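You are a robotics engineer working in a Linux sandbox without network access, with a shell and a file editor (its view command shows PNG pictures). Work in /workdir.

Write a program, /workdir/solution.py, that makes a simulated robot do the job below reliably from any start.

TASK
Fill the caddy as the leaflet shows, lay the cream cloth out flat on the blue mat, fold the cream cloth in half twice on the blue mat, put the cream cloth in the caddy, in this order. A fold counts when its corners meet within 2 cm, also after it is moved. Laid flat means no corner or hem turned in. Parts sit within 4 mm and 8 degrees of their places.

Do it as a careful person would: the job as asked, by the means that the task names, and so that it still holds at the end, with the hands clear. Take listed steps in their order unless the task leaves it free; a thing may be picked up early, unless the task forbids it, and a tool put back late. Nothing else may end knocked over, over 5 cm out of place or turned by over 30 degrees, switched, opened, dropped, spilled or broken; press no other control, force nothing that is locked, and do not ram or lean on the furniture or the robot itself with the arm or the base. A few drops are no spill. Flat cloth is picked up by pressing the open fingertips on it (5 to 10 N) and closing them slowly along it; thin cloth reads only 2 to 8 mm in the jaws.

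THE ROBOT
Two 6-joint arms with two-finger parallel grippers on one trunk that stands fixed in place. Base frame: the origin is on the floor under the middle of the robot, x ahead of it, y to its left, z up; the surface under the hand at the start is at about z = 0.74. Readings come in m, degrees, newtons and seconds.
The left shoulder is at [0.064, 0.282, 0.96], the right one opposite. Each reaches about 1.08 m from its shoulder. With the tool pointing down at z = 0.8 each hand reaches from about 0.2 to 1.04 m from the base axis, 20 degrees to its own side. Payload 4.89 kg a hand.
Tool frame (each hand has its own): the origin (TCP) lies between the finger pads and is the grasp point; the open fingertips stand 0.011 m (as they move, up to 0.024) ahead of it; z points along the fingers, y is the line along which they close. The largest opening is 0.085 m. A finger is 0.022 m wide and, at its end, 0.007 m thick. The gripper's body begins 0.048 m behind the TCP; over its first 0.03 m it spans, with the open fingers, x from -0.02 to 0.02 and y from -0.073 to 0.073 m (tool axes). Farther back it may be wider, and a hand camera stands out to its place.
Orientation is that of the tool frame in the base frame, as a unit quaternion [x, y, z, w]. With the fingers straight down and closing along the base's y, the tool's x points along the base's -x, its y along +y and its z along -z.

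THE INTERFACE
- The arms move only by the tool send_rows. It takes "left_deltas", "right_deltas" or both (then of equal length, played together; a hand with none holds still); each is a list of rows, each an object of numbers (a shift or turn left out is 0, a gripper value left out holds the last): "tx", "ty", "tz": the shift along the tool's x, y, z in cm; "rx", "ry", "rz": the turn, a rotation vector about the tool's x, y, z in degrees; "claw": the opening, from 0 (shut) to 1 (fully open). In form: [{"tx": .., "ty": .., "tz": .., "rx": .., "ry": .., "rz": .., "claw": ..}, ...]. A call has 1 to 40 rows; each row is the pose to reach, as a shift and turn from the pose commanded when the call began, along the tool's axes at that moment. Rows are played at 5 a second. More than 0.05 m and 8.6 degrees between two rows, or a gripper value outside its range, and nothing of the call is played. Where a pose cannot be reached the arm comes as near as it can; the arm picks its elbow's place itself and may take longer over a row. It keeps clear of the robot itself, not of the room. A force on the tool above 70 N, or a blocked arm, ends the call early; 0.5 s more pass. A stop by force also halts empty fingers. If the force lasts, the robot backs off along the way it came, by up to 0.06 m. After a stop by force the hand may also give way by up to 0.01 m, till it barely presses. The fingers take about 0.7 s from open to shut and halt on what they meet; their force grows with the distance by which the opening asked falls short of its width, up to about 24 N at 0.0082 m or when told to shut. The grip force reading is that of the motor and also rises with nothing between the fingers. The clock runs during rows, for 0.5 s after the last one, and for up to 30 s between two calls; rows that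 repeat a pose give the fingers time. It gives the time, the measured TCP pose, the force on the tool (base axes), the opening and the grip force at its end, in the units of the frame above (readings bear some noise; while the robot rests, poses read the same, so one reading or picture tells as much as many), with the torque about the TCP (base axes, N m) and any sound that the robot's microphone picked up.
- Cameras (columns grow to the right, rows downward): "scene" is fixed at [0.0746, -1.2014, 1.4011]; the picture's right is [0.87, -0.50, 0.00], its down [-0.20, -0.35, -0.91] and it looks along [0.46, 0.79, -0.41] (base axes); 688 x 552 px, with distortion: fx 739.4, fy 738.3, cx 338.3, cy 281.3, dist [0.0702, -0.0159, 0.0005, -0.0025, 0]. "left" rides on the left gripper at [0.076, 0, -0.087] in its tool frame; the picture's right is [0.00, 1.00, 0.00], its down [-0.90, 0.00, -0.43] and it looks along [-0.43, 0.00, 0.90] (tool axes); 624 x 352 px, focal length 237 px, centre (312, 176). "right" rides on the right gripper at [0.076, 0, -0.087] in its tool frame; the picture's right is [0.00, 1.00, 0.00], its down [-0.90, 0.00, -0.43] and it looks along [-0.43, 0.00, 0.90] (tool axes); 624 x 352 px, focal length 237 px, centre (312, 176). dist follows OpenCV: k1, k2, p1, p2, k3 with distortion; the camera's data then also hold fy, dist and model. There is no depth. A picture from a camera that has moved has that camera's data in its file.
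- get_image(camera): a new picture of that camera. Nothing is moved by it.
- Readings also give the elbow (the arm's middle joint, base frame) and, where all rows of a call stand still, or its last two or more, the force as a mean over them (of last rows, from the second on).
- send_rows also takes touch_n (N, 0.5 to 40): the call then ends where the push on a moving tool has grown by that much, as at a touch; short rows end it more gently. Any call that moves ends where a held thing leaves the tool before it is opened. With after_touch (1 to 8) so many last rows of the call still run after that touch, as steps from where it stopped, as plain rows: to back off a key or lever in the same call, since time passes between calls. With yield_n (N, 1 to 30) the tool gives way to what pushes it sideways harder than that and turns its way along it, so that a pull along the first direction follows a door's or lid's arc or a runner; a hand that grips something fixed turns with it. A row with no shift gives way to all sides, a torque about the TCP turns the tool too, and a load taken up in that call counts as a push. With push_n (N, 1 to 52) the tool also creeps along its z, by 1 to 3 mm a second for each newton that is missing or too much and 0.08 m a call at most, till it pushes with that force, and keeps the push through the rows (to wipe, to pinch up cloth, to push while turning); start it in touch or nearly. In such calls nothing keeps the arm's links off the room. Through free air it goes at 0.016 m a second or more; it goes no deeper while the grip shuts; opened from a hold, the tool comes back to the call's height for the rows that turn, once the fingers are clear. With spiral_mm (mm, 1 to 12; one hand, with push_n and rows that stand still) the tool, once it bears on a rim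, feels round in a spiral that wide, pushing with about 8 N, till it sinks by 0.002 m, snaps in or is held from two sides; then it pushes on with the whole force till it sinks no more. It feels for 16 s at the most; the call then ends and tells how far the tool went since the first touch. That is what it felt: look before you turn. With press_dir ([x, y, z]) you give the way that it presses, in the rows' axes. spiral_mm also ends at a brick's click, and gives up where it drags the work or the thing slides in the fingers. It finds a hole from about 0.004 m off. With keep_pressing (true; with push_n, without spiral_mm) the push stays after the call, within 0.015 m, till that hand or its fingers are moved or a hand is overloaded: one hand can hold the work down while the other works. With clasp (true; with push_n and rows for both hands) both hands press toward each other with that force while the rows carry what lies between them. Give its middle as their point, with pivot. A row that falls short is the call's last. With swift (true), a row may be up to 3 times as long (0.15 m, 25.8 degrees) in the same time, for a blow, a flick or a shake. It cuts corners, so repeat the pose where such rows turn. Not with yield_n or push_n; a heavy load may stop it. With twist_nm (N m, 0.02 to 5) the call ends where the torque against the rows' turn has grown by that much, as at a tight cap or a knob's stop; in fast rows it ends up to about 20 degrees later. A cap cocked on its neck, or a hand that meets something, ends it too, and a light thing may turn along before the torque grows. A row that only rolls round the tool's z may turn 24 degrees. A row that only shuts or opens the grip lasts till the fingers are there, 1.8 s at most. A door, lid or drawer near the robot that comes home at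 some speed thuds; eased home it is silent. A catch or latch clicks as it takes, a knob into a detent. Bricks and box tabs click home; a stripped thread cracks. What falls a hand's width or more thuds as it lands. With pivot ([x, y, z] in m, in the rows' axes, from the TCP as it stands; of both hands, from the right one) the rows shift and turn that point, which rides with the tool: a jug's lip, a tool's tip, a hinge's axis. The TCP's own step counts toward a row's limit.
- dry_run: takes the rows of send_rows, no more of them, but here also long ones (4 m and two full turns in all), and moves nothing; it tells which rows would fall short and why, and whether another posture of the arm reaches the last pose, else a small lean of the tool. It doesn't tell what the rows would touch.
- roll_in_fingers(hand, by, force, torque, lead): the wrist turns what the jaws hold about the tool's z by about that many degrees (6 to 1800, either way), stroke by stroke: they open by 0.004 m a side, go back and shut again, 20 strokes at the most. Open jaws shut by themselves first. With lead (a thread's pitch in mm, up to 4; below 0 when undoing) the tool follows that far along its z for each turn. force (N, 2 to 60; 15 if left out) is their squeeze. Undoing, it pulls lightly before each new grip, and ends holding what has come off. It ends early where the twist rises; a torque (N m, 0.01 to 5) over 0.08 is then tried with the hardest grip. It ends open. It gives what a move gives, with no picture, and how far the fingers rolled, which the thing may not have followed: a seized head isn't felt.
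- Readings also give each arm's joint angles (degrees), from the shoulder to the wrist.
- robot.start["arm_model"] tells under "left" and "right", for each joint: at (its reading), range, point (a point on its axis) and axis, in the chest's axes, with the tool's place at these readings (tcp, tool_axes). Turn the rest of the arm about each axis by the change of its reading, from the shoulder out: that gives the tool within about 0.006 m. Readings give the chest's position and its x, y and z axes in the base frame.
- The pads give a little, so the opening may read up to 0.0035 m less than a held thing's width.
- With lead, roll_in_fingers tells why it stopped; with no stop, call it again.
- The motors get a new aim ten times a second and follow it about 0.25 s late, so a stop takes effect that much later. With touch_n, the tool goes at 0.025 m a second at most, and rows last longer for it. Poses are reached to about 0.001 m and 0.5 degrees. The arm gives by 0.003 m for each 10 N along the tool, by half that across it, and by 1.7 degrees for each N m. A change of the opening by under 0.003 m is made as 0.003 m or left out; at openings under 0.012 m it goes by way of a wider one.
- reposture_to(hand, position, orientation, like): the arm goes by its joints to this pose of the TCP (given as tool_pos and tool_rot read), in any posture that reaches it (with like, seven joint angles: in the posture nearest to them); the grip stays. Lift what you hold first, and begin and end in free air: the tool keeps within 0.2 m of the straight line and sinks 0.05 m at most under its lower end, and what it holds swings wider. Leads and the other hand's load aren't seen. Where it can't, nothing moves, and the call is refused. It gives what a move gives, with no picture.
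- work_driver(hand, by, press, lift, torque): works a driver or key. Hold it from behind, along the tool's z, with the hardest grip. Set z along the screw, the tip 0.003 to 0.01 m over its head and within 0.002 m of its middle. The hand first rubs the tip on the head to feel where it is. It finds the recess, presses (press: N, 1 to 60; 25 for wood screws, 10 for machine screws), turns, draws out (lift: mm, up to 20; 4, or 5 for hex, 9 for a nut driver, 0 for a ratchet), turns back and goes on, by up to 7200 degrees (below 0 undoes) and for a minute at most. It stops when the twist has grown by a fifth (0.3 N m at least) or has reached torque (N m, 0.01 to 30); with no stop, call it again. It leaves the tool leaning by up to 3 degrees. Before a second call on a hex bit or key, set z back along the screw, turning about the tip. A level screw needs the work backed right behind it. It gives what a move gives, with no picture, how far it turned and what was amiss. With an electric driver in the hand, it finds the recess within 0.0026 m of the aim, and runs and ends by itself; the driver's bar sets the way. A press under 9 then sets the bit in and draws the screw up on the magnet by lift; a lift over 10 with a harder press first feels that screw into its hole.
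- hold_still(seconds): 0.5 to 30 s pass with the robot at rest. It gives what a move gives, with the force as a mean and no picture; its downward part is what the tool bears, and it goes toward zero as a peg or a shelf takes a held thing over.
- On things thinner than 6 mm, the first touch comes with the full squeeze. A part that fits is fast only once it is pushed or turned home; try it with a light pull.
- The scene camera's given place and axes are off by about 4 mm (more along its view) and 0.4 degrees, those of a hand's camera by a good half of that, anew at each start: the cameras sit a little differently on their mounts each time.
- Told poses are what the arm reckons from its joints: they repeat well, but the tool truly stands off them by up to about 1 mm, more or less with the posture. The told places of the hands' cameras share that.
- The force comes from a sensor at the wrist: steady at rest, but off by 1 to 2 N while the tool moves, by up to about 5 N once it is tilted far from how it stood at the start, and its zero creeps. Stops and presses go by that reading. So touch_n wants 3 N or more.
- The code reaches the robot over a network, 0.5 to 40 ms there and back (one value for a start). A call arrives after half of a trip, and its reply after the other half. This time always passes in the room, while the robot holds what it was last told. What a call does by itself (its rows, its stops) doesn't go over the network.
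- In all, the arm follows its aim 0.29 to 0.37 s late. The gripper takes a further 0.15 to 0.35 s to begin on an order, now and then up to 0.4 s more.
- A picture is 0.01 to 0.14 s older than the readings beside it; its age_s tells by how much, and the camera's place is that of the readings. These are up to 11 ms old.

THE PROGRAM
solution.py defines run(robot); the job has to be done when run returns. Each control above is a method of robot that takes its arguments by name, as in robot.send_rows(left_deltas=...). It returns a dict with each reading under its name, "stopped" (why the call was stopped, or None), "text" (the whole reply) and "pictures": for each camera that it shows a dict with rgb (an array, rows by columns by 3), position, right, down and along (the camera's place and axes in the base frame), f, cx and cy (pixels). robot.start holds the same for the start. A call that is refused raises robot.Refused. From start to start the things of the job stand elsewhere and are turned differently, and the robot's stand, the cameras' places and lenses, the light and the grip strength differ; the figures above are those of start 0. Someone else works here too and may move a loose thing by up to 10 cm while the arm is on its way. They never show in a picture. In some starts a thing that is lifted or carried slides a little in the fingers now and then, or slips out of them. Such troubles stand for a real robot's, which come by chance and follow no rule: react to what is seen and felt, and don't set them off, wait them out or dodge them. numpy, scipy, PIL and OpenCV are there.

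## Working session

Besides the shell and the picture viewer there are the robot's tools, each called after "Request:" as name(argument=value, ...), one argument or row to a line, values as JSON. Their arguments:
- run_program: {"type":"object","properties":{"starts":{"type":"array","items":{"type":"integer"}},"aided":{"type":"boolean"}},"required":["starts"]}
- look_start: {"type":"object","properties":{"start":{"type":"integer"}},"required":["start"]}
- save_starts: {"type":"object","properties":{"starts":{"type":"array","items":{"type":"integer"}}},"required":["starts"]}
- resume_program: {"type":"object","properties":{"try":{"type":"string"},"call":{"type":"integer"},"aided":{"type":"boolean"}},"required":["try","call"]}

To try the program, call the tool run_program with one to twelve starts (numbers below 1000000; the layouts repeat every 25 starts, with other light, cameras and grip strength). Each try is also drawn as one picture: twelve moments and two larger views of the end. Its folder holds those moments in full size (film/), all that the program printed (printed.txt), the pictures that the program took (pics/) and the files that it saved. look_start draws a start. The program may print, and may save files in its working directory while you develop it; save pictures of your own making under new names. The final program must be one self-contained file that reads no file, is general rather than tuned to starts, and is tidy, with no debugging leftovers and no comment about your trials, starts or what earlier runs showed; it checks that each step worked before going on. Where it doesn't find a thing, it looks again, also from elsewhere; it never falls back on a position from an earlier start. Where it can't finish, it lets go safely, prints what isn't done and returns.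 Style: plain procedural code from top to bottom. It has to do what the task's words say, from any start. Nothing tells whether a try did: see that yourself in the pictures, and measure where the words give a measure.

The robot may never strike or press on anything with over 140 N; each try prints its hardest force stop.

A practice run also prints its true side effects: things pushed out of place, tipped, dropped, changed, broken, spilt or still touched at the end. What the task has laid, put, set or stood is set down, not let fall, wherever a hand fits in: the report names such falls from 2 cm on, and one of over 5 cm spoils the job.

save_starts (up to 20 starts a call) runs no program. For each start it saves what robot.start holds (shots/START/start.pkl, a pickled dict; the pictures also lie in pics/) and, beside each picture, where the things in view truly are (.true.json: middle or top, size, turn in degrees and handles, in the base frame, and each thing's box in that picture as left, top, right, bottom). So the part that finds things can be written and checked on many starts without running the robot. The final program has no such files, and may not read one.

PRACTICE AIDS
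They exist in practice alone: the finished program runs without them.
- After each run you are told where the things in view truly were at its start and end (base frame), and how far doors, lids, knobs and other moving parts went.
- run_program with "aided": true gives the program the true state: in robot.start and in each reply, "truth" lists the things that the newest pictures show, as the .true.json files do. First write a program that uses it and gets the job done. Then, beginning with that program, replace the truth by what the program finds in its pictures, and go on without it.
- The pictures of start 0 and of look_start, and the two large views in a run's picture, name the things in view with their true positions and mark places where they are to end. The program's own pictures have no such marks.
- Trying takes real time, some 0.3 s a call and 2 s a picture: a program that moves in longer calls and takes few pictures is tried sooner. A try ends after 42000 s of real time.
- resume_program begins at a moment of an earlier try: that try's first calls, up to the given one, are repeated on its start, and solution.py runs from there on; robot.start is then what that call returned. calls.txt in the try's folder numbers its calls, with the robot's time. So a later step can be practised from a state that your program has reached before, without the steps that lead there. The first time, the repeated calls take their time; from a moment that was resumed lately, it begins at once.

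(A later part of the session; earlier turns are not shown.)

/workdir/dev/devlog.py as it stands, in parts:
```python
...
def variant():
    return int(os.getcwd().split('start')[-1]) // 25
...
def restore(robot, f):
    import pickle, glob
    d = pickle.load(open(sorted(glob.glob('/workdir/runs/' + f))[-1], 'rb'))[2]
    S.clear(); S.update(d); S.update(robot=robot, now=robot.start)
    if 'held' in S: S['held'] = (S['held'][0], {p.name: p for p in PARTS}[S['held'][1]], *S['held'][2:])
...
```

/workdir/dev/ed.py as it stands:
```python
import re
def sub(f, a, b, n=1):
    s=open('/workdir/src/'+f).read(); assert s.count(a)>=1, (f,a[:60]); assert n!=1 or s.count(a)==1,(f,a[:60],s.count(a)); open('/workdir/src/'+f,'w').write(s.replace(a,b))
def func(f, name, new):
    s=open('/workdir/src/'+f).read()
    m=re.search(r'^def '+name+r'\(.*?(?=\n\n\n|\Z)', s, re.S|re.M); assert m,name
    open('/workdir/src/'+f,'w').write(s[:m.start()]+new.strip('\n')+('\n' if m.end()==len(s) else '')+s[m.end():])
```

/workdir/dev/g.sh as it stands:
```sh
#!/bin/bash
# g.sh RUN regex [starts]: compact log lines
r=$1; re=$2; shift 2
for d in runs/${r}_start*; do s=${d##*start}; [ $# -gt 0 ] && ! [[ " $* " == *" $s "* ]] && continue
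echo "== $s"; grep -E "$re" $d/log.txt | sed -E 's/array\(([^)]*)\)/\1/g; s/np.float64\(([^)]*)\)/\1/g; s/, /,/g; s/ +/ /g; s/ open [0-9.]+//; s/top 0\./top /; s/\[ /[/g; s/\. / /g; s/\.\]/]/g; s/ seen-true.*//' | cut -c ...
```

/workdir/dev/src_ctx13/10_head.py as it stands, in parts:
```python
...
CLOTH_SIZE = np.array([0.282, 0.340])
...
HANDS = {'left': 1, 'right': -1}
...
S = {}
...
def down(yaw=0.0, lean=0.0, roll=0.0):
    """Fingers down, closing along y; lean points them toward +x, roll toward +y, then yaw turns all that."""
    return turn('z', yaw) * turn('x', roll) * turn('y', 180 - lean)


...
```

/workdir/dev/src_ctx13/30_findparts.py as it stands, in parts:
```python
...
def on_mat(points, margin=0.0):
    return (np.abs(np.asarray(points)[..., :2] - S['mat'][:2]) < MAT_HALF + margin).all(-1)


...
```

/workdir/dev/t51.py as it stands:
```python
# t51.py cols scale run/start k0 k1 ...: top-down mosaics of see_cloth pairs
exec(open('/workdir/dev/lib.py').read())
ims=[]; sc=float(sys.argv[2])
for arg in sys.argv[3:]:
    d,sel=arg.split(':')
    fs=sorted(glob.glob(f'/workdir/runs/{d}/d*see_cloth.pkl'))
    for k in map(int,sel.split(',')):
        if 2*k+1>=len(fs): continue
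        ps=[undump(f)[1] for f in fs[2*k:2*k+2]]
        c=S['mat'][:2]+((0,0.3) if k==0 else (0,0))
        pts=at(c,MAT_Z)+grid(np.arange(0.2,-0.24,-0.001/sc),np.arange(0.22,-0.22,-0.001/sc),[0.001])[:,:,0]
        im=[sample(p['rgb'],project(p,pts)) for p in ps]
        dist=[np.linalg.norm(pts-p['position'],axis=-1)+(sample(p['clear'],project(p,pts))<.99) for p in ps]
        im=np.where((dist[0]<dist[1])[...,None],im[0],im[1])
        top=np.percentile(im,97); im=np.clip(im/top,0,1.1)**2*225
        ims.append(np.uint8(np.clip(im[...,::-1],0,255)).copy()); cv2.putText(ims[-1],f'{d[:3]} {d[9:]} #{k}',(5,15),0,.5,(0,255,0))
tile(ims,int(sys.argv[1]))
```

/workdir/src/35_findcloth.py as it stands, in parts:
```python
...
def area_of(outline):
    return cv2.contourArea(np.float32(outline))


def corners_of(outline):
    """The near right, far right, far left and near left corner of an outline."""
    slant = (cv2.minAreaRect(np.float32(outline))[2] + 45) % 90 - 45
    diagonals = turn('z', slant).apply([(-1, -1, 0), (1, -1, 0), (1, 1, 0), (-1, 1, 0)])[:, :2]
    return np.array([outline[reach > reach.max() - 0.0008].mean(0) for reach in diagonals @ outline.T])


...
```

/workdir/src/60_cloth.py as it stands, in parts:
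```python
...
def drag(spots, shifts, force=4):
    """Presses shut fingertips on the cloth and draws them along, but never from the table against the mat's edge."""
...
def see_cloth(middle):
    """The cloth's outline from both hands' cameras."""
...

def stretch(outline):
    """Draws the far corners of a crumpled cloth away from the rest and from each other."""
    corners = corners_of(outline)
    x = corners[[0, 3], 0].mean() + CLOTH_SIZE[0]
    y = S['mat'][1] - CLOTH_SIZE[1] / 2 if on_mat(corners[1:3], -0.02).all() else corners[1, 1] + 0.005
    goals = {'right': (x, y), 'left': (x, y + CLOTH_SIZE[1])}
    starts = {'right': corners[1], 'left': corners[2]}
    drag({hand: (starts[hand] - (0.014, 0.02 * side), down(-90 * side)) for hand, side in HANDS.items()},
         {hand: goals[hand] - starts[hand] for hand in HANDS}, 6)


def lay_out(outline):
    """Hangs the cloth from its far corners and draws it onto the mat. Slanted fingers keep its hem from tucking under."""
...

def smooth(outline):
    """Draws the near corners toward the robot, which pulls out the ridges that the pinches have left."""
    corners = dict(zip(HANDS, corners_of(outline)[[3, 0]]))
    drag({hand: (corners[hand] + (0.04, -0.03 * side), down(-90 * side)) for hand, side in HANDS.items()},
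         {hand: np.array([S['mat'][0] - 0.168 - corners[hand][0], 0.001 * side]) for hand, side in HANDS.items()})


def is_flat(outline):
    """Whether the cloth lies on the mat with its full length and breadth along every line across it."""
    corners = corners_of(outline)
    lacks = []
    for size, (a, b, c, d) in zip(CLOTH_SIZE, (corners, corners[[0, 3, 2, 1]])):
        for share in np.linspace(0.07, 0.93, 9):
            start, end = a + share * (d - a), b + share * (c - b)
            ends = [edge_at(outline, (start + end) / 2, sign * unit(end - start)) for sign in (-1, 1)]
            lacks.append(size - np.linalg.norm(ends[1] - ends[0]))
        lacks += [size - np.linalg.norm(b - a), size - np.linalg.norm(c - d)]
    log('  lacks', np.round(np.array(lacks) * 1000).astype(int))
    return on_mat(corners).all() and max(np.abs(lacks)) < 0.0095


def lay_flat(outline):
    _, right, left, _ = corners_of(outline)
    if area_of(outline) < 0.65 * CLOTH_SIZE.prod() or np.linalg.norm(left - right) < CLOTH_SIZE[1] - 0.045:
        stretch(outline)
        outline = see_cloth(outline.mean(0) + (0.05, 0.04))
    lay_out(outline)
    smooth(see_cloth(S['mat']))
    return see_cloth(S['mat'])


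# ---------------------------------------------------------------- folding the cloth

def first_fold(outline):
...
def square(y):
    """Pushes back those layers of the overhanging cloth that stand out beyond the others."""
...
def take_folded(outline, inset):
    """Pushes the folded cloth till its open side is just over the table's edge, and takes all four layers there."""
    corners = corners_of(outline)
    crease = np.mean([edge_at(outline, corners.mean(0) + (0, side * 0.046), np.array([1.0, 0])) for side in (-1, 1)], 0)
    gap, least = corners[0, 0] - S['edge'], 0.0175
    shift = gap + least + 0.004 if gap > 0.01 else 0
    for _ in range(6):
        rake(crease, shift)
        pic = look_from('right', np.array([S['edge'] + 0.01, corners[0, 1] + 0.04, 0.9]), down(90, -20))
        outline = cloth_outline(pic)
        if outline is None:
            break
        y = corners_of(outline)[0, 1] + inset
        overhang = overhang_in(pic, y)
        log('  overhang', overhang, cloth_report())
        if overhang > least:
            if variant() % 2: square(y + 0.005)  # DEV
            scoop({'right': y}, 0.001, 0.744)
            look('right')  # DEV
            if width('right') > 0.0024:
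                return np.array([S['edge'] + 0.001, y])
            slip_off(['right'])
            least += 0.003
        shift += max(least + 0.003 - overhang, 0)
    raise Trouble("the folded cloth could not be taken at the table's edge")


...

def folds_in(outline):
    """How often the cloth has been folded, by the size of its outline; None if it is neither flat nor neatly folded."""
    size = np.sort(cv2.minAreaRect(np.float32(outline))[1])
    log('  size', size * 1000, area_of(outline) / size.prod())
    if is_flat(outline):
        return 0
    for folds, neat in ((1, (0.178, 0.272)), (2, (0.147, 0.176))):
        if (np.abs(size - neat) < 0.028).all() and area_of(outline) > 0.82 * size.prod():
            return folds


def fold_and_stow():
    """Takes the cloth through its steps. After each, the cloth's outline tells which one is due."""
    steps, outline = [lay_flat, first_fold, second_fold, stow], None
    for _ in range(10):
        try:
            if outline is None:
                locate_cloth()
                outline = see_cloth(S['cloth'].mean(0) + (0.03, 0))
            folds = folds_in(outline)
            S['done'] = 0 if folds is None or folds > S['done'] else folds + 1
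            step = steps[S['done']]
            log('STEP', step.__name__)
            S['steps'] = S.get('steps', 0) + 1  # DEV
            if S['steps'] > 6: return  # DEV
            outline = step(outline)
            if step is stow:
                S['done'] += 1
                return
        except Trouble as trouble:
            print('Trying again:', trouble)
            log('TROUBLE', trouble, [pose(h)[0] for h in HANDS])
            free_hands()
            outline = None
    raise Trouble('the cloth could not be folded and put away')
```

```bash
cd /workdir; W=170 dev/g.sh 088 'cloth|shut|hold|hang' 44 | head -24;  W=170 dev/g.sh 088 'shut|hold|hang' 19 20 22 | grep -v B-T | awk '/==/{n=0} n++<4'; python3 dev/t51.py 3 0.9 '088_start44:1,2,3' '088_start20:1,2' '088_start22:1'
```

```text
== 44
 29.2 cloth 0.08458 true [[-231,218,-7],[48,224,-3],[35,556,-3],[-234,557,-27]] top 748 sides 279 332 270 340
 50.6 shut [(0.0022,36.),(0.0022,42.6)]
 52.5 hold? [(0.0022,35.),(0.0022,41.8)]
 57.1 hang [(0.0014,35.3),(0.0022,42.3)] true [[-186,-162,25],[-141,-163,260],[-158,166,223],[-177,178,25]] top 1.009 sides 239 332 199 340
 69.0 cloth 0.07438 true [[-106,-161,1],[111,-170,3],[122,166,1],[-105,179,1]] top 758 sides 217 336 227 340
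 83.3 cloth 0.07545 true [[-167,-162,1],[55,-169,4],[58,168,1],[-168,179,1]] top 755 sides 222 337 226 341
 99.8 shut [(0.0014,41.5),(0.0,16.4)]
 101.6 hold? [(0.0014,41.5),(0.0,17.)]
 101.6 TROUBLE the cloth is not in the fingers [[0.6935,0.1366,0.7703],[0.6922,-0.1489, 0.7697]]
 114.8 cloth 0.07346 true [[-165,-162,1],[55,-167,1],[49,167,1],[-168,179,1]] top 756 sides 220 334 217 341
 131.4 shut [(0.0022,32.9),(0.0,15.5)]
 133.2 hold? [(0.0022,33.6),(0.0,15.7)]
 133.2 TROUBLE the cloth is not in the fingers [[0.6847,0.1344,0.7703],[0.6904,-0.1489, 0.7693]]
 146.5 cloth 0.07154 true [[-170,-163,1],[49,-177,1],[55,150,1],[-161,178,1]] top 761 sides 219 327 218 341
 162.3 shut [(0.0022,28.6),(0.0,15.4)]
 164.2 hold? [(0.0022,28.6),(0.0,15.2)]
 164.2 TROUBLE the cloth is not in the fingers [[0.6892,0.1192,0.7702],[0.6853,-0.156 , 0.7698]]
 176.9 cloth 0.07125 true [[-170,-163,1],[44,-179,1],[49,152,1],[-161,178,1]] top 76 sides 215 331 212 341
 192.5 shut [(0.0014,41.9),(0.0,10.6)]
 194.3 hold? [(0.0014,41.6),(0.0,9.9)]
 194.3 TROUBLE the cloth is not in the fingers [[0.6834,0.1206,0.7705],[0.6818,-0.1586, 0.7695]]
 207.7 cloth 0.07007 true [[-170,-163,1],[42,-179,1],[41,153,1],[-161,178,1]] top 761 sides 213 332 204 341
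== 19
 52.2 shut [(0.0021,31.8),(0.0021,30.1)]
 54.2 hold? [(0.0021,31.6),(0.0021,30.)]
 58.9 hang [(0.0021,31.9),(0.0021,30.2)] true [[-170,-159,23],[-163,-170,222],[-157,166,224],[-175,181,25]] top 1.008 sides 199 336 200 340
== 20
 42.1 shut [(0.0015,36.5),(0.0019,36.3)]
 44.0 hold? [(0.0015,36.7),(0.0019,36.6)]
 48.4 hang [(0.0015,36.7),(0.0019,36.1)] true [[-190,-161,27],[-153,-171,231],[-158,166,225],[-183,180,27]] top 1.01 sides 208 337 200 341
== 22
 41.3 shut [(0.0019,29.),(0.0019,28.7)]
 43.2 hold? [(0.0019,28.5),(0.0019,28.8)]
 47.7 hang [(0.0019,28.8),(0.0016,28.7)] true [[-183,-162,23],[-157,-170,224],[-159,164,223],[-189,178,26]] top 1.006 sides 203 334 200 340
```

View /workdir/view/a.png

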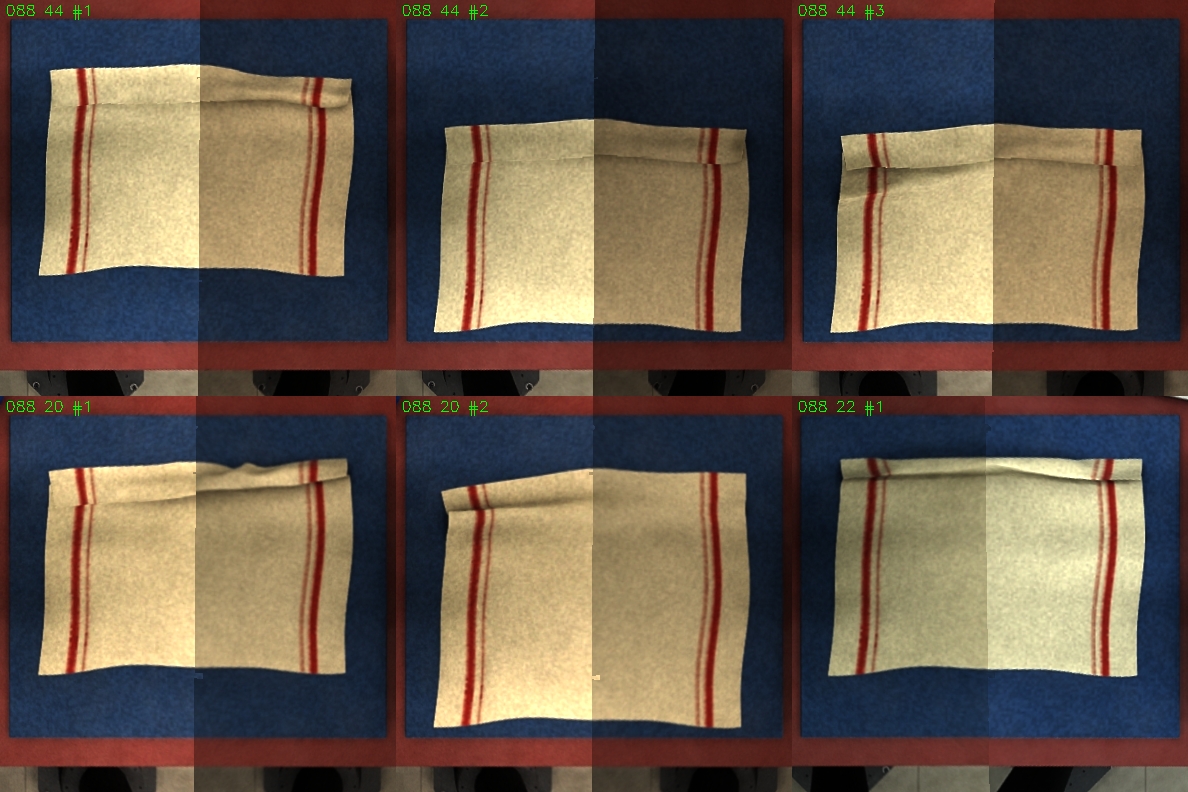

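```bash
cd /workdir && cat > /tmp/e.py <<'EOF'
import re
exec(open('/workdir/dev/ed.py').read())
F='60_cloth.py'
func(F, 'square', '')
sub(F, "            if variant() % 2: square(y + 0.005)  # DEV\n", "")
func(F, 'stretch', '''def stretch(outline):
    """Draws the far corners of a crumpled or pleated cloth away from the rest and from each other."""
    corners = corners_of(outline)
    x = corners[[0, 3], 0].mean() + CLOTH_SIZE[0] + 0.005
    y = S['mat'][1] - CLOTH_SIZE[1] / 2 if on_mat(corners[1:3], -0.02).all() else corners[1, 1] + 0.005
    goals = {'right': (x, y), 'left': (x, y + CLOTH_SIZE[1])}
    starts = {'right': corners[1], 'left': corners[2]}
    drag({hand: (starts[hand] - (0.014, 0.02 * side), down(-90 * side)) for hand, side in HANDS.items()},
         {hand: goals[hand] - starts[hand] for hand in HANDS}, 6)
''')
func(F, 'smooth', '''def smooth(outline):
    """Draws the near corners toward the robot, which pulls out the ridges that the pinches have left."""
    corners = dict(zip(HANDS, corners_of(outline)[[3, 0]]))
    apart = np.clip((CLOTH_SIZE[1] + 0.003 - np.linalg.norm(corners['left'] - corners['right'])) / 2, 0.001, 0.015)
    drag({hand: (corners[hand] + (0.04, -0.03 * side), down(-90 * side)) for hand, side in HANDS.items()},
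         {hand: np.array([S['mat'][0] - 0.168 - corners[hand][0], apart * side]) for hand, side in HANDS.items()})
''')
sub(F, "def is_flat(outline):", "def is_flat(outline, tolerance):")
sub(F, "max(np.abs(lacks)) < 0.0095", "max(np.abs(lacks)) < tolerance")
func(F, 'lay_flat', '''def lay_flat(outline):
    corners = corners_of(outline)
    if (on_mat(corners).all() or area_of(outline) < 0.65 * CLOTH_SIZE.prod()
            or np.linalg.norm(corners[2] - corners[1]) < CLOTH_SIZE[1] - 0.045):
        stretch(outline)
        outline = see_cloth(S['mat'] if on_mat(corners).all() else outline.mean(0) + (0.05, 0.04))
        if is_flat(outline, 0.0095):
            return outline
    lay_out(outline)
    smooth(see_cloth(S['mat']))
    return see_cloth(S['mat'])
''')
sub(F, "def folds_in(outline):", "def folds_in(outline, tolerance):")
sub(F, "    if is_flat(outline):\n        return 0", "    if is_flat(outline, tolerance):\n        return 0")
sub(F, "    for _ in range(10):\n        try:\n            if outline is None:", "    for attempt in range(14):\n        try:\n            if outline is None:")
sub(F, "folds = folds_in(outline)", "folds = folds_in(outline, 0.0095 + 0.0005 * attempt)")
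sub(F, "if S['steps'] > 6: return", "if S['steps'] > 9: return")
s=open('/workdir/src/'+F).read(); open('/workdir/src/'+F,'w').write(re.sub(r'\n{4,}','\n\n\n',s))
EOF
python3 /tmp/e.py; cat dev/build.py; grep -F ' 83.3 s' runs/088_start44/calls.txt
cat > dev/s4.py <<'EOF'
def run(robot):
    import glob
    s = int(os.getcwd().split('start')[-1])
    restore(robot, sorted(glob.glob(f'/workdir/runs/088_start{s}/d*see_cloth.pkl'))[5][14:])
    S['steps'] = 7
    fold_and_stow()
EOF
python3 dev/build.py dev dev/s4.py
```

```text
"""build.py dev [extra files replacing 90_run] | build.py final"""
import glob, sys, re, ast
files = sorted(glob.glob('/workdir/src/*.py'))
if sys.argv[1] == 'dev':
    s = ''.join(open(f).read() for f in files + ['/workdir/dev/devlog.py'] + sys.argv[2:])
else:
    s = ''.join(open(f).read() for f in files)
    drop = set()
    for n in ast.walk(ast.parse(s)):
        if isinstance(n, ast.Expr) and isinstance(n.value, ast.Call) and getattr(n.value.func, 'id', '') == 'log':
            drop |= set(range(n.lineno, n.end_lineno + 1))
    s = ''.join(l for k, l in enumerate(s.splitlines(True), 1) if k not in drop and '# DEV' not in l)
compile(s, 'solution.py', 'exec')
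open('/workdir/solution.py', 'w').write(s)
print(len(s.splitlines()), 'lines')
44 83.3 s send_rows
45 83.3 s get_image
1624 lines
```

```bash
cd /workdir && ls && wc -l src/*.py && cat src/60_cloth.py
```

```text
dev
pics
runs
shots
solution.py
src
start0
view
  103 src/10_head.py
  244 src/20_vision.py
  193 src/30_findparts.py
   60 src/35_findcloth.py
  157 src/40_motion.py
  394 src/50_parts.py
  381 src/60_cloth.py
   20 src/90_run.py
 1552 total


# ---------------------------------------------------------------- handling cloth

def fingertips(hand, tip, rot, opening):
    """The waypoint that sets the fingertips down on a place. The hand tilts in the pads' plane if it has to reach."""
    ways = []
    for tilt in (0, 5, -5, 10, -10, 15, -15, 20, -20, 25, -25, 30, -30, 35, -35):
        axes = rot * turn('y', tilt)
        place = tip - axes.apply(UP * ahead(opening)) + UP * 0.011 * abs(axes.apply((1, 0, 0))[2])
        ways.append((min(reach_left(hand, place, axes), 0.012), place, axes))
    return *max(ways, key=itemgetter(0))[1:], opening


def tip_of(hand):
    tcp, axes = pose(hand)
    return tcp + axes.apply(UP * ahead(width(hand)))


def cloth_floor(xy):
    """The height of flat cloth under a fingertip at this place."""
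    return 0.001 + (MAT_Z if on_mat(xy, 0.012) else TABLE_Z)


def press(spots, opening, force):
    """Presses fingertips on the cloth; spots gives a place and a rotation for each hand."""
    goals = {hand: fingertips(hand, at(xy, cloth_floor(xy)), rot, opening) for hand, (xy, rot) in spots.items()}
    if min(clearance(place + rot.apply(hand_points(opening))) for place, rot, _ in goals.values()) < 0.003:
        raise Trouble('there is no room for the hands at the cloth')
    together({hand: (place + UP * 0.06, rot, opening) for hand, (place, rot, _) in goals.items()})
    play({hand: stay(hand, opening, 2) for hand in spots})
    together({hand: (place + UP * 0.035, rot, opening) for hand, (place, rot, _) in goals.items()})
    together({hand: (place + UP * 0.003, rot, opening) for hand, (place, rot, _) in goals.items()}, step=0.005, touch_n=7)
    for share in (0.6, 0.6, 0.6, 0.5, 0.4, 0.3):
        play({hand: stay(hand, opening) for hand in spots}, push_n=force)
        log('  press', [(tip_of(h)[2], reading(h, 'contact_force')[2]) for h in spots])
        if all(reading(hand, 'contact_force')[2] > share * force for hand in spots):
            return
    raise Trouble('the fingertips did not meet the cloth')


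def holds_cloth(hand):
    return 0.0004 < width(hand) < 0.014 and reading(hand, 'finger_force') > 1.5


def check_hold(hands):
    log('  hold?', [(width(h), reading(h, 'finger_force')) for h in hands])
    if not all(holds_cloth(hand) for hand in hands):
        raise Trouble('the cloth is not in the fingers')


def shut(hands):
    """Shuts the fingers and eases them off the ground, whose friction keeps them from gripping fully."""
    play({hand: stay(hand, 0, 1) for hand in hands})
    log('  shut', [(width(h), reading(h, 'finger_force')) for h in hands])
    play({hand: [(pose(hand)[0] + UP * 0.003, pose(hand)[1], 0)] * 6 for hand in hands})
    check_hold(hands)


def pinch(spots):
    """Pinches up a ridge of cloth with each hand."""
    press(spots, PINCH, 7)
    play({hand: sum((stay(hand, opening, 1) for opening in (0.027, 0.020, 0.0135)), []) + stay(hand, 0.007, 4)
          for hand in spots}, push_n=7)
    shut(spots)


def drag(spots, shifts, force=4):
    """Presses shut fingertips on the cloth and draws them along, but never from the table against the mat's edge."""
    press({hand: (xy, fingertips(hand, at(xy + shifts[hand], TABLE_Z), rot, 0)[1]) for hand, (xy, rot) in spots.items()},
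          0, force)
    goals = {}
    for hand in spots:
        way = np.linspace(0, 1, 30)[:, None] * at(shifts[hand], 0)
        blocked = on_mat(tip_of(hand) + way, 0.013) & ~on_mat(tip_of(hand), 0.009)
        goals[hand] = [(pose(hand)[0] + way[max(np.argmax(blocked) - 1, 0) if blocked.any() else -1], None, None)]
    move(goals, step=0.008, push_n=force)
    move({hand: [(pose(hand)[0] + UP * 0.04, None, None)] for hand in spots})


def side_by_side(x, y, z, spread, lean=0.0, opening=0.0):
    """Waypoints for both hands, closing along x with their cameras outward."""
    return {hand: fingertips(hand, np.array([x, y + side * spread / 2, z]), turn('y', -lean) * down(-90 * side), opening)
            for hand, side in HANDS.items()}


def together(*stages, **options):
    """Takes the hands through stages, each of which holds a waypoint for each hand."""
    return move({hand: [stage[hand] for stage in stages] for hand in stages[0]}, **options)


def see_cloth(middle):
    """The cloth's outline from both hands' cameras."""
    views = side_by_side(middle[0], middle[1], 0.93, 0.2, opening=FULL_OPEN)
    move({hand: way_to(hand, *view) for hand, view in views.items()})
    outline = cloth_outline(*[look(hand) for hand in HANDS])
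    if outline is None:
        raise Trouble('the cloth is not where it was')
    S['cloth'] = outline
    log('  cloth', area_of(outline), cloth_report(corners_of(outline)))
    return outline


# ---------------------------------------------------------------- laying the cloth flat

def stretch(outline):
    """Draws the far corners of a crumpled or pleated cloth away from the rest and from each other."""
    corners = corners_of(outline)
    x = corners[[0, 3], 0].mean() + CLOTH_SIZE[0] + 0.005
    y = S['mat'][1] - CLOTH_SIZE[1] / 2 if on_mat(corners[1:3], -0.02).all() else corners[1, 1] + 0.005
    goals = {'right': (x, y), 'left': (x, y + CLOTH_SIZE[1])}
    starts = {'right': corners[1], 'left': corners[2]}
    drag({hand: (starts[hand] - (0.014, 0.02 * side), down(-90 * side)) for hand, side in HANDS.items()},
         {hand: goals[hand] - starts[hand] for hand in HANDS}, 6)


def lay_out(outline):
    """Hangs the cloth from its far corners and draws it onto the mat. Slanted fingers keep its hem from tucking under."""
    inset = 0.04
    _, right, left, _ = corners_of(outline)
    along = unit(left - right)
    outward = np.array([along[1], -along[0]])
    spots, full = {}, CLOTH_SIZE[1] - 0.003
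    for (hand, side), corner in zip(HANDS.items(), (left, right)):
        for margin in (0.024, 0.03, 0.018, 0.036, 0.042, 0.048, 0.054):
            spots[hand] = corner - outward * inset - along * side * margin, down(heading(outward) - 90 * side)
            if on_mat(spots[hand][0], 0.014) == on_mat(spots[hand][0], -0.006):
                break
        full -= margin
    pinch(spots)
    (x, y), spread = np.mean([tip_of(hand) for hand in HANDS], 0)[:2], np.linalg.norm(tip_of('left') - tip_of('right'))
    full, hang = min(full, spread + 0.03), CLOTH_SIZE[0] - inset - PINCH / 2
    near, middle = S['mat'][:2] - (0.137, 0)
    together({hand: (pose(hand)[0] + UP * 0.03, None, 0) for hand in HANDS},
             side_by_side(x - 0.06, y, 0.77 + hang, min(spread, full)),
             side_by_side(near - 0.03, middle, 0.77 + hang, full), step=0.035)
    log('  hang', [(width(h), reading(h, 'finger_force')) for h in HANDS], cloth_report())
    end = near + hang + 0.02
    together(*[side_by_side(x, middle, z, full, lean) for x, z, lean in
               ((near - 0.02, MAT_Z + hang, 0), (end - 0.08, 0.805, 22), (end, 0.779, 45))], step=0.025)
    together(side_by_side(end - 0.003, middle, 0.756, full, 45), step=0.006)
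    slip_off(HANDS)


def smooth(outline):
    """Draws the near corners toward the robot, which pulls out the ridges that the pinches have left."""
    corners = dict(zip(HANDS, corners_of(outline)[[3, 0]]))
    apart = np.clip((CLOTH_SIZE[1] + 0.003 - np.linalg.norm(corners['left'] - corners['right'])) / 2, 0.001, 0.015)
    drag({hand: (corners[hand] + (0.04, -0.03 * side), down(-90 * side)) for hand, side in HANDS.items()},
         {hand: np.array([S['mat'][0] - 0.168 - corners[hand][0], apart * side]) for hand, side in HANDS.items()})


def is_flat(outline, tolerance):
    """Whether the cloth lies on the mat with its full length and breadth along every line across it."""
    corners = corners_of(outline)
    lacks = []
    for size, (a, b, c, d) in zip(CLOTH_SIZE, (corners, corners[[0, 3, 2, 1]])):
        for share in np.linspace(0.07, 0.93, 9):
            start, end = a + share * (d - a), b + share * (c - b)
            ends = [edge_at(outline, (start + end) / 2, sign * unit(end - start)) for sign in (-1, 1)]
            lacks.append(size - np.linalg.norm(ends[1] - ends[0]))
        lacks += [size - np.linalg.norm(b - a), size - np.linalg.norm(c - d)]
    log('  lacks', np.round(np.array(lacks) * 1000).astype(int))
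    return on_mat(corners).all() and max(np.abs(lacks)) < tolerance


def lay_flat(outline):
    corners = corners_of(outline)
    if (on_mat(corners).all() or area_of(outline) < 0.65 * CLOTH_SIZE.prod()
            or np.linalg.norm(corners[2] - corners[1]) < CLOTH_SIZE[1] - 0.045):
        stretch(outline)
        outline = see_cloth(S['mat'] if on_mat(corners).all() else outline.mean(0) + (0.05, 0.04))
        if is_flat(outline, 0.0095):
            return outline
    lay_out(outline)
    smooth(see_cloth(S['mat']))
    return see_cloth(S['mat'])


# ---------------------------------------------------------------- folding the cloth

def first_fold(outline):
    """Lifts the cloth by the line between its stripes and lays it down doubled, its near end just over the table's edge."""
    corners = corners_of(outline)
    middle = corners.mean(0)
    along = unit(corners[1:3].mean(0) - middle)
    ends = [edge_at(outline, middle, sign * along) - sign * 0.018 * along for sign in (-1, 1)]
    hands = sorted(HANDS, key=lambda hand: reach_left(hand, at(ends[1], 0.8), down()))
    together({hand: fingertips(hand, at(end + (0, 0.1 * HANDS[hand]), 0.9), down(), PINCH) for hand, end in zip(hands, ends)})
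    pinch({hand: (end, down(heading(along))) for hand, end in zip(hands, ends)})
    log('  mid', hands, cloth_report(), [tip_of(h) - S['mat'] for h in hands])
    hang, spread = (CLOTH_SIZE[1] - PINCH) / 2, np.linalg.norm(tip_of('left') - tip_of('right'))
    start = min(-0.1 - 0.6 * max(S['mat'][0] - 0.7, 0), S['mat'][1])
    end = start + hang + 0.02

    def crease_at(y, z, roll=0, opening=0.0):
        near = np.array([S['edge'] + 0.018 - OVERHANG, y, z])
        return {hand: fingertips(hand, tip, down(0, 0, roll), opening)
                for hand, tip in zip(hands, (near, near + turn('z', 1.5).apply((spread, 0, 0))))}

    together({hand: fingertips(hand, at(tip_of(hand), 0.76 + hang), down(), 0) for hand in hands},
             crease_at(start - 0.03, 0.76 + hang), step=0.03)
    log('  hang', [(width(h), reading(h, 'finger_force')) for h in HANDS], cloth_report())
    together(crease_at(start - 0.01, MAT_Z + hang), crease_at(end - 0.05, 0.79, -15), crease_at(end, 0.753, -30), step=0.015)
    log('  laid', cloth_report())
    together(*[crease_at(y, z, -30, 0.015) for y, z in [(end, 0.753)] * 2 + [(end + 0.025, 0.785)]], step=0.015)
    together({hand: fingertips(hand, at(tip_of(hand) + (-0.02, 0.09 * side, 0), 0.86), down(), 0.015)
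              for hand, side in HANDS.items()}, step=0.03)
    return see_cloth((S['edge'] + 0.125, end - hang / 2))


def flatwise(tips, z, lean, opening=0.0, yaw=0.0):
    """Waypoints that put the nearer finger's tip of one hand, or of the left and the right one, at their places."""
    ways = {}
    for (hand, tip), side in zip(tips.items(), (1, -1)):
        rot = turn('z', yaw) * turn('y', -lean) * turn('x', -6 * side * (len(tips) - 1)) * down(-90 * side)
        ways[hand] = at(tip, z) + rot.apply((0, side * opening / 2, -ahead(opening))), rot, opening
    return ways


def scoop(ys, x, z):
    """Takes the cloth's overhanging end by its faces, at a y for each hand. The fingertips end x beyond the edge, at z."""
    def end_at(x, z, opening, lean=SCOOP_LEAN, apart=0.0):
        return flatwise({hand: (S['edge'] + x, y + apart * HANDS[hand]) for hand, y in ys.items()}, z, lean, opening)

    together(end_at(-0.05, 0.84, 0.07, 20, 0.04), end_at(-0.03, 0.76, 0.07), end_at(-0.03, 0.714, 0.07))
    together(*[end_at(-0.003, 0.714, 0.07)] * 2, step=0.012)
    if len(ys) == 1: look('right')  # DEV
    together(end_at(-0.003, 0.732, 0.055), end_at(-0.003, z - 0.001, 0.04),
             *[end_at(x, z, opening) for opening in (0.04, 0.03, 0.02, 0.01, 0.006, 0.006, 0.006)], step=0.008)
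    play({hand: stay(hand, 0, 1) for hand in ys})
    log('  scooped', cloth_report())
    check_hold(ys)


def second_fold(outline):
    """Hangs the doubled cloth from its overhanging end, lays its other end at the mat's near edge and folds back onto that."""
    near = corners_of(outline)[0]
    crease = edge_at(outline, near + (0.03, 0.08), np.array([0, 1.0]))
    grips = {'left': crease[1] - 0.018, 'right': near[1] + 0.017}
    scoop(grips, 0.008, 0.749)
    hang, end = CLOTH_SIZE[0] - 0.018, np.array([S['mat'][0] - MAT_HALF[0], near[1]])

    def held_at(x, height, lean):
        return flatwise({hand: end + (x, y - near[1]) for hand, y in grips.items()}, MAT_Z + height, lean)

    def folded_back(angles):
        return [held_at(0.031 + 0.115 * (1 + np.cos(a)), 0.009 + 0.09 * np.sin(a), np.degrees(a) / 2 - 45)
                for a in np.radians(angles)]

    together(held_at(-0.01, 0.09, 15), held_at(0, hang + 0.02, 0), step=0.02)
    log('  hang', cloth_report())
    together(held_at(0.005, hang - 0.005, 0), held_at(0.095, hang - 0.055, 0), held_at(0.21, 0.11, 0), step=0.015)
    end = end + (0.012, 0)
    together(*folded_back(range(90, 151, 15)), step=0.015)
    seen = cloth_outline(look('right'))
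    if seen is not None:
        end = seen[np.argmax(seen @ (-1, -1) - (np.linalg.norm(seen - end, axis=1) > 0.05))]
    log('  end', end - S['mat'][:2], cloth_report())
    together(*folded_back((165, 180)), step=0.01)
    log('  placed', cloth_report())
    slip_off(HANDS)
    return see_cloth(end + (0.07, 0.085))


def slip_off(hands):
    """Opens the fingers a little and draws them back off the cloth's end."""
    move({hand: [(pose(hand)[0] + UP * rise - pose(hand)[1].apply(UP * back), None, 0.015)
                 for back, rise in [(0, 0.002)] * 3 + [(0.035, 0.002), (0.035, 0.05)]] for hand in hands}, step=0.015)


# ---------------------------------------------------------------- putting the cloth in the caddy

def rake(crease, shift):
    """Pushes the twice folded cloth toward the robot by its crease. Slanted fingers keep it from rolling up."""
    def behind(x, z):
        return fingertips('right', at(crease + (x + 0.003, 0), MAT_Z + z), down(0, 32), FULL_OPEN)

    send('right', *behind(0.024, 0.06))
    move({'right': [behind(0.024, 0.01), behind(0.024, 0.002)]}, step=0.02)
    move({'right': [behind(-shift, 0.002)]}, step=0.008)
    log('  pushed', shift, reading('right', 'contact_force'), cloth_report())
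    move({'right': [behind(0.03 - shift, 0.01), behind(0.04 - shift, 0.06)]}, step=0.02)


def take_folded(outline, inset):
    """Pushes the folded cloth till its open side is just over the table's edge, and takes all four layers there."""
    corners = corners_of(outline)
    crease = np.mean([edge_at(outline, corners.mean(0) + (0, side * 0.046), np.array([1.0, 0])) for side in (-1, 1)], 0)
    gap, least = corners[0, 0] - S['edge'], 0.0175
    shift = gap + least + 0.004 if gap > 0.01 else 0
    for _ in range(6):
        rake(crease, shift)
        pic = look_from('right', np.array([S['edge'] + 0.01, corners[0, 1] + 0.04, 0.9]), down(90, -20))
        outline = cloth_outline(pic)
        if outline is None:
            break
        y = corners_of(outline)[0, 1] + inset
        overhang = overhang_in(pic, y)
        log('  overhang', overhang, cloth_report())
        if overhang > least:
            scoop({'right': y}, 0.001, 0.744)
            look('right')  # DEV
            if width('right') > 0.0024:
                return np.array([S['edge'] + 0.001, y])
            slip_off(['right'])
            least += 0.003
        shift += max(least + 0.003 - overhang, 0)
    raise Trouble("the folded cloth could not be taken at the table's edge")


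def tow(grip, inset):
    """Swings the held cloth round toward the caddy, draws it over the wall and lays it on the bin's floor."""
    place, rot = S['caddy']
    goal, inward = place + rot.apply(BIN_MIDDLE + (0.08 - inset, 0, 0)), heading(rot.apply((0, 1, 0)))

    def held_at(tip, yaw):
        z = np.interp(rot.inv().apply(tip - goal)[1], (-0.045, -0.025, 0.02, 0.09, 0.17, 0.22, 0.28),
                      (0.753, 0.762, 0.78, 0.8, 0.8, 0.775, 0.755))
        return flatwise({'right': tip}, z, SCOOP_LEAN - yaw / 10, 0, yaw)

    pivot = np.array([0.085, 0.1 - inset, 0])
    together(*[held_at(at(grip, 0) + pivot - turn('z', yaw).apply(pivot) - (0, yaw * 0.0005, 0), yaw)
               for yaw in range(0, 71, 10)], step=0.015)
    log('  turned', tip_of('right') - goal, cloth_report())
    before = rot.inv().apply(tip_of('right') - goal)[1] - 0.02
    together(*[held_at(goal + rot.apply((x, y, 0)), inward + yaw) for x, y, yaw in
               ((-0.06, 0.28, -20), (-0.05, 0.22, -20), (-0.045, 0.17, -20), (-0.035, 0.09, -15), (-0.015, 0.02, -5),
                (0, -0.025, 0), (0, -0.045, 0)) if y < before], step=0.015)
    look('right')  # DEV
    log('  laid', width('right'), cloth_report())
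    check_hold(['right'])
    slip_off(['right'])


def stow(outline):
    inset = 0.025
    locate_caddy()
    tow(take_folded(outline, inset), inset)
    place, rot = S['caddy']
    pic = look_from('right', place + rot.apply(BIN_MIDDLE + (0.02, 0, 0.17)), down(0, -20))
    log('  END', cloth_report())
    if not lies_in_bin(pic):
        raise Trouble('the cloth is not in the bin')


def folds_in(outline, tolerance):
    """How often the cloth has been folded, by the size of its outline; None if it is neither flat nor neatly folded."""
    size = np.sort(cv2.minAreaRect(np.float32(outline))[1])
    log('  size', size * 1000, area_of(outline) / size.prod())
    if is_flat(outline, tolerance):
        return 0
    for folds, neat in ((1, (0.178, 0.272)), (2, (0.147, 0.176))):
        if (np.abs(size - neat) < 0.028).all() and area_of(outline) > 0.82 * size.prod():
            return folds


def fold_and_stow():
    """Takes the cloth through its steps. After each, the cloth's outline tells which one is due."""
    steps, outline = [lay_flat, first_fold, second_fold, stow], None
    for attempt in range(14):
        try:
            if outline is None:
                locate_cloth()
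                outline = see_cloth(S['cloth'].mean(0) + (0.03, 0))
            folds = folds_in(outline, 0.0095 + 0.0005 * attempt)
            S['done'] = 0 if folds is None or folds > S['done'] else folds + 1
            step = steps[S['done']]
            log('STEP', step.__name__)
            S['steps'] = S.get('steps', 0) + 1  # DEV
            if S['steps'] > 9: return  # DEV
            outline = step(outline)
            if step is stow:
                S['done'] += 1
                return
        except Trouble as trouble:
            print('Trying again:', trouble)
            log('TROUBLE', trouble, [pose(h)[0] for h in HANDS])
            free_hands()
            outline = None
    raise Trouble('the cloth could not be folded and put away')
```

```bash
cd /workdir && cat src/10_head.py src/90_run.py && cat dev/s4.py dev/build.py
```

```text
"""Fills the ironing caddy, lays the cloth flat on the mat, folds it twice and puts it in the caddy."""
import re
from collections import namedtuple
from itertools import product
from operator import itemgetter

import cv2
import numpy as np
from scipy.optimize import least_squares
from scipy.spatial.transform import Rotation as Rot

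UP = np.array([0.0, 0.0, 1.0])
TABLE_Z, MAT_Z = 0.740, 0.744
MAT_HALF = np.array([0.18, 0.21])
CLOTH_SIZE = np.array([0.282, 0.340])
LEAFLET_HALF, LEAFLET_SLOPE = 0.21, np.array([0.45, 0.0, 0.893])
FULL_OPEN, PINCH, OVERHANG, SCOOP_LEAN = 0.085, 0.034, 0.014, 42
HANDS = {'left': 1, 'right': -1}
CLOTH_STEPS = ['lay the cloth flat', 'fold it once', 'fold it again', 'put it in the caddy']

# The caddy, from the middle of its underside.
CADDY_HALF = np.array([0.15, 0.13])
RIM_Z, FLOOR_Z, PEG_Z = 0.035, 0.005, 0.0637
BIN_MIDDLE = np.array([-0.037, 0.0, FLOOR_Z])
BIN_HALF = np.array([0.107, 0.124])
HOLES = [((0.108, 0.094, RIM_Z), 0.022), ((0.108, 0.034, RIM_Z), 0.013), ((0.108, -0.028, RIM_Z), 0.018)]
PEG, PEG_RADIUS = np.array([0.111, -0.0914, 0.0]), 0.0153

# A part is a body of revolution made of convex pieces, each a list of (height, radius) in mm.
# grip: height of the TCP on it; seat: its foot's place in the caddy; mouth: the height at which it enters.
Part = namedtuple('Part', 'name colours pieces height radius grip seat mouth')
PARTS = BOTTLE, STICK, BRUSH, ROLL, STOPPER = [
    Part('starch bottle', ('blue', 'white'),
         [[(0, 20.7), (84.8, 20.8), (89.8, 19.2), (100, 12)], [(104, 13.3), (124.5, 13.3), (126, 12)]],
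         0.126, 0.021, 0.084, (0.108, 0.094, FLOOR_Z), RIM_Z),
    Part('stain stick', ('yellow',), [[(0, 10), (1.8, 11.7), (63, 11.7)], [(63, 12.2), (90.7, 12.2), (92.2, 10.7)]],
         0.092, 0.012, 0.075, (0.108, 0.034, FLOOR_Z), RIM_Z),
    Part('clothes brush', ('brown', 'dark'),
         [[(0, 13), (3.6, 16.5), (32, 16.5), (45, 11.7)], [(45, 11.7), (62, 11.7)],
          [(62, 11.7), (72.6, 17.8), (81.8, 17.8)], [(81.8, 17.2), (105.6, 20.4)]],
         0.106, 0.020, 0.085, (0.108, -0.028, FLOOR_Z), RIM_Z),
    Part('lint roll', ('green',), [[(0, 23), (100, 23)], [(99.5, 16), (99.6, 16)]],
         0.100, 0.023, 0.080, PEG + UP * FLOOR_Z, PEG_Z),
    Part('stopper', ('orange',), [[(0, 14), (14, 14)], [(14, 23.5), (23.5, 23.5), (25, 22)]],
         0.025, 0.0235, 0.036, PEG + UP * (FLOOR_Z + 0.086), FLOOR_Z + 0.100),
]
ROLL_GRIP = 0.0405  # The roll is a soft tube: squeezed harder than to this opening, it no longer fits its peg.

# Means and spreads of log(red/green), log(blue/green) and log brightness relative to the table's.
COLOURS = {
    'table': ((0.42, -0.10, 0.0), (0.07, 0.07, 0.45)),
    'mat': ((-0.20, 0.18, 0.0), (0.06, 0.06, 0.45)),
    'cloth': ((0.05, -0.17, 0.6), (0.05, 0.05, 0.40)),
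    'white': ((0.02, -0.06, 0.7), (0.05, 0.05, 0.40)),
    'dark': ((0.02, -0.05, -0.8), (0.07, 0.09, 0.55)),
    'blue': ((-0.50, 0.40, -0.2), (0.13, 0.10, 0.45)),
    'yellow': ((0.26, -1.35, -0.1), (0.10, 0.38, 0.50)),
    'brown': ((0.47, -0.46, -0.7), (0.10, 0.13, 0.40)),
    'green': ((-0.37, -0.30, -0.1), (0.10, 0.10, 0.60)),
    'orange': ((0.70, -0.80, 0.1), (0.12, 0.20, 0.45)),
}

# What the program has learnt so far: the robot, its last reply, the cameras' corrections, mat and caddy.
S = {}


class Trouble(Exception):
    """A step did not work; the message says how."""


# ---------------------------------------------------------------- geometry

def unit(v):
    v = np.asarray(v, float)
    return v / np.linalg.norm(v)


def at(xy, z):
    return np.array([xy[0], xy[1], z], float)


def turn(axis, degrees):
    return Rot.from_euler(axis, degrees, degrees=True)


def down(yaw=0.0, lean=0.0, roll=0.0):
    """Fingers down, closing along y; lean points them toward +x, roll toward +y, then yaw turns all that."""
    return turn('z', yaw) * turn('x', roll) * turn('y', 180 - lean)


def ahead(opening):
    """How far the fingertips stand ahead of the TCP."""
    return 0.024 - 0.013 * (opening / FULL_OPEN) ** 2.6


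def heading(v):
    return np.degrees(np.arctan2(v[1], v[0]))


def grid(*axes):
    return np.stack(np.meshgrid(*axes, indexing='ij'), -1)




# ---------------------------------------------------------------- the job

def run(robot):
    S.clear()
    S.update(robot=robot, now=robot.start, mount={hand: np.zeros(6) for hand in HANDS}, parts={}, filled=0, done=0)
    try:
        survey()
        fill_caddy()
        fold_and_stow()
    except Exception as trouble:
        import traceback; log('GAVE UP', traceback.format_exc())  # DEV
        print('Stopped:', trouble)
    try:
        free_hands()
    except Trouble as trouble:
        print('The hands could not be lifted clear:', trouble)
    left = [f'put the {part.name} in the caddy' for part in PARTS[S['filled']:]] + CLOTH_STEPS[S['done']:]
    print('Not done: ' + '; '.join(left) if left else 'Done.')
def run(robot):
    import glob
    s = int(os.getcwd().split('start')[-1])
    restore(robot, sorted(glob.glob(f'/workdir/runs/088_start{s}/d*see_cloth.pkl'))[5][14:])
    S['steps'] = 7
    fold_and_stow()
"""build.py dev [extra files replacing 90_run] | build.py final"""
import glob, sys, re, ast
files = sorted(glob.glob('/workdir/src/*.py'))
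if sys.argv[1] == 'dev':
    s = ''.join(open(f).read() for f in files + ['/workdir/dev/devlog.py'] + sys.argv[2:])
else:
    s = ''.join(open(f).read() for f in files)
    drop = set()
    for n in ast.walk(ast.parse(s)):
        if isinstance(n, ast.Expr) and isinstance(n.value, ast.Call) and getattr(n.value.func, 'id', '') == 'log':
            drop |= set(range(n.lineno, n.end_lineno + 1))
    s = ''.join(l for k, l in enumerate(s.splitlines(True), 1) if k not in drop and '# DEV' not in l)
compile(s, 'solution.py', 'exec')
open('/workdir/solution.py', 'w').write(s)
print(len(s.splitlines()), 'lines')
```

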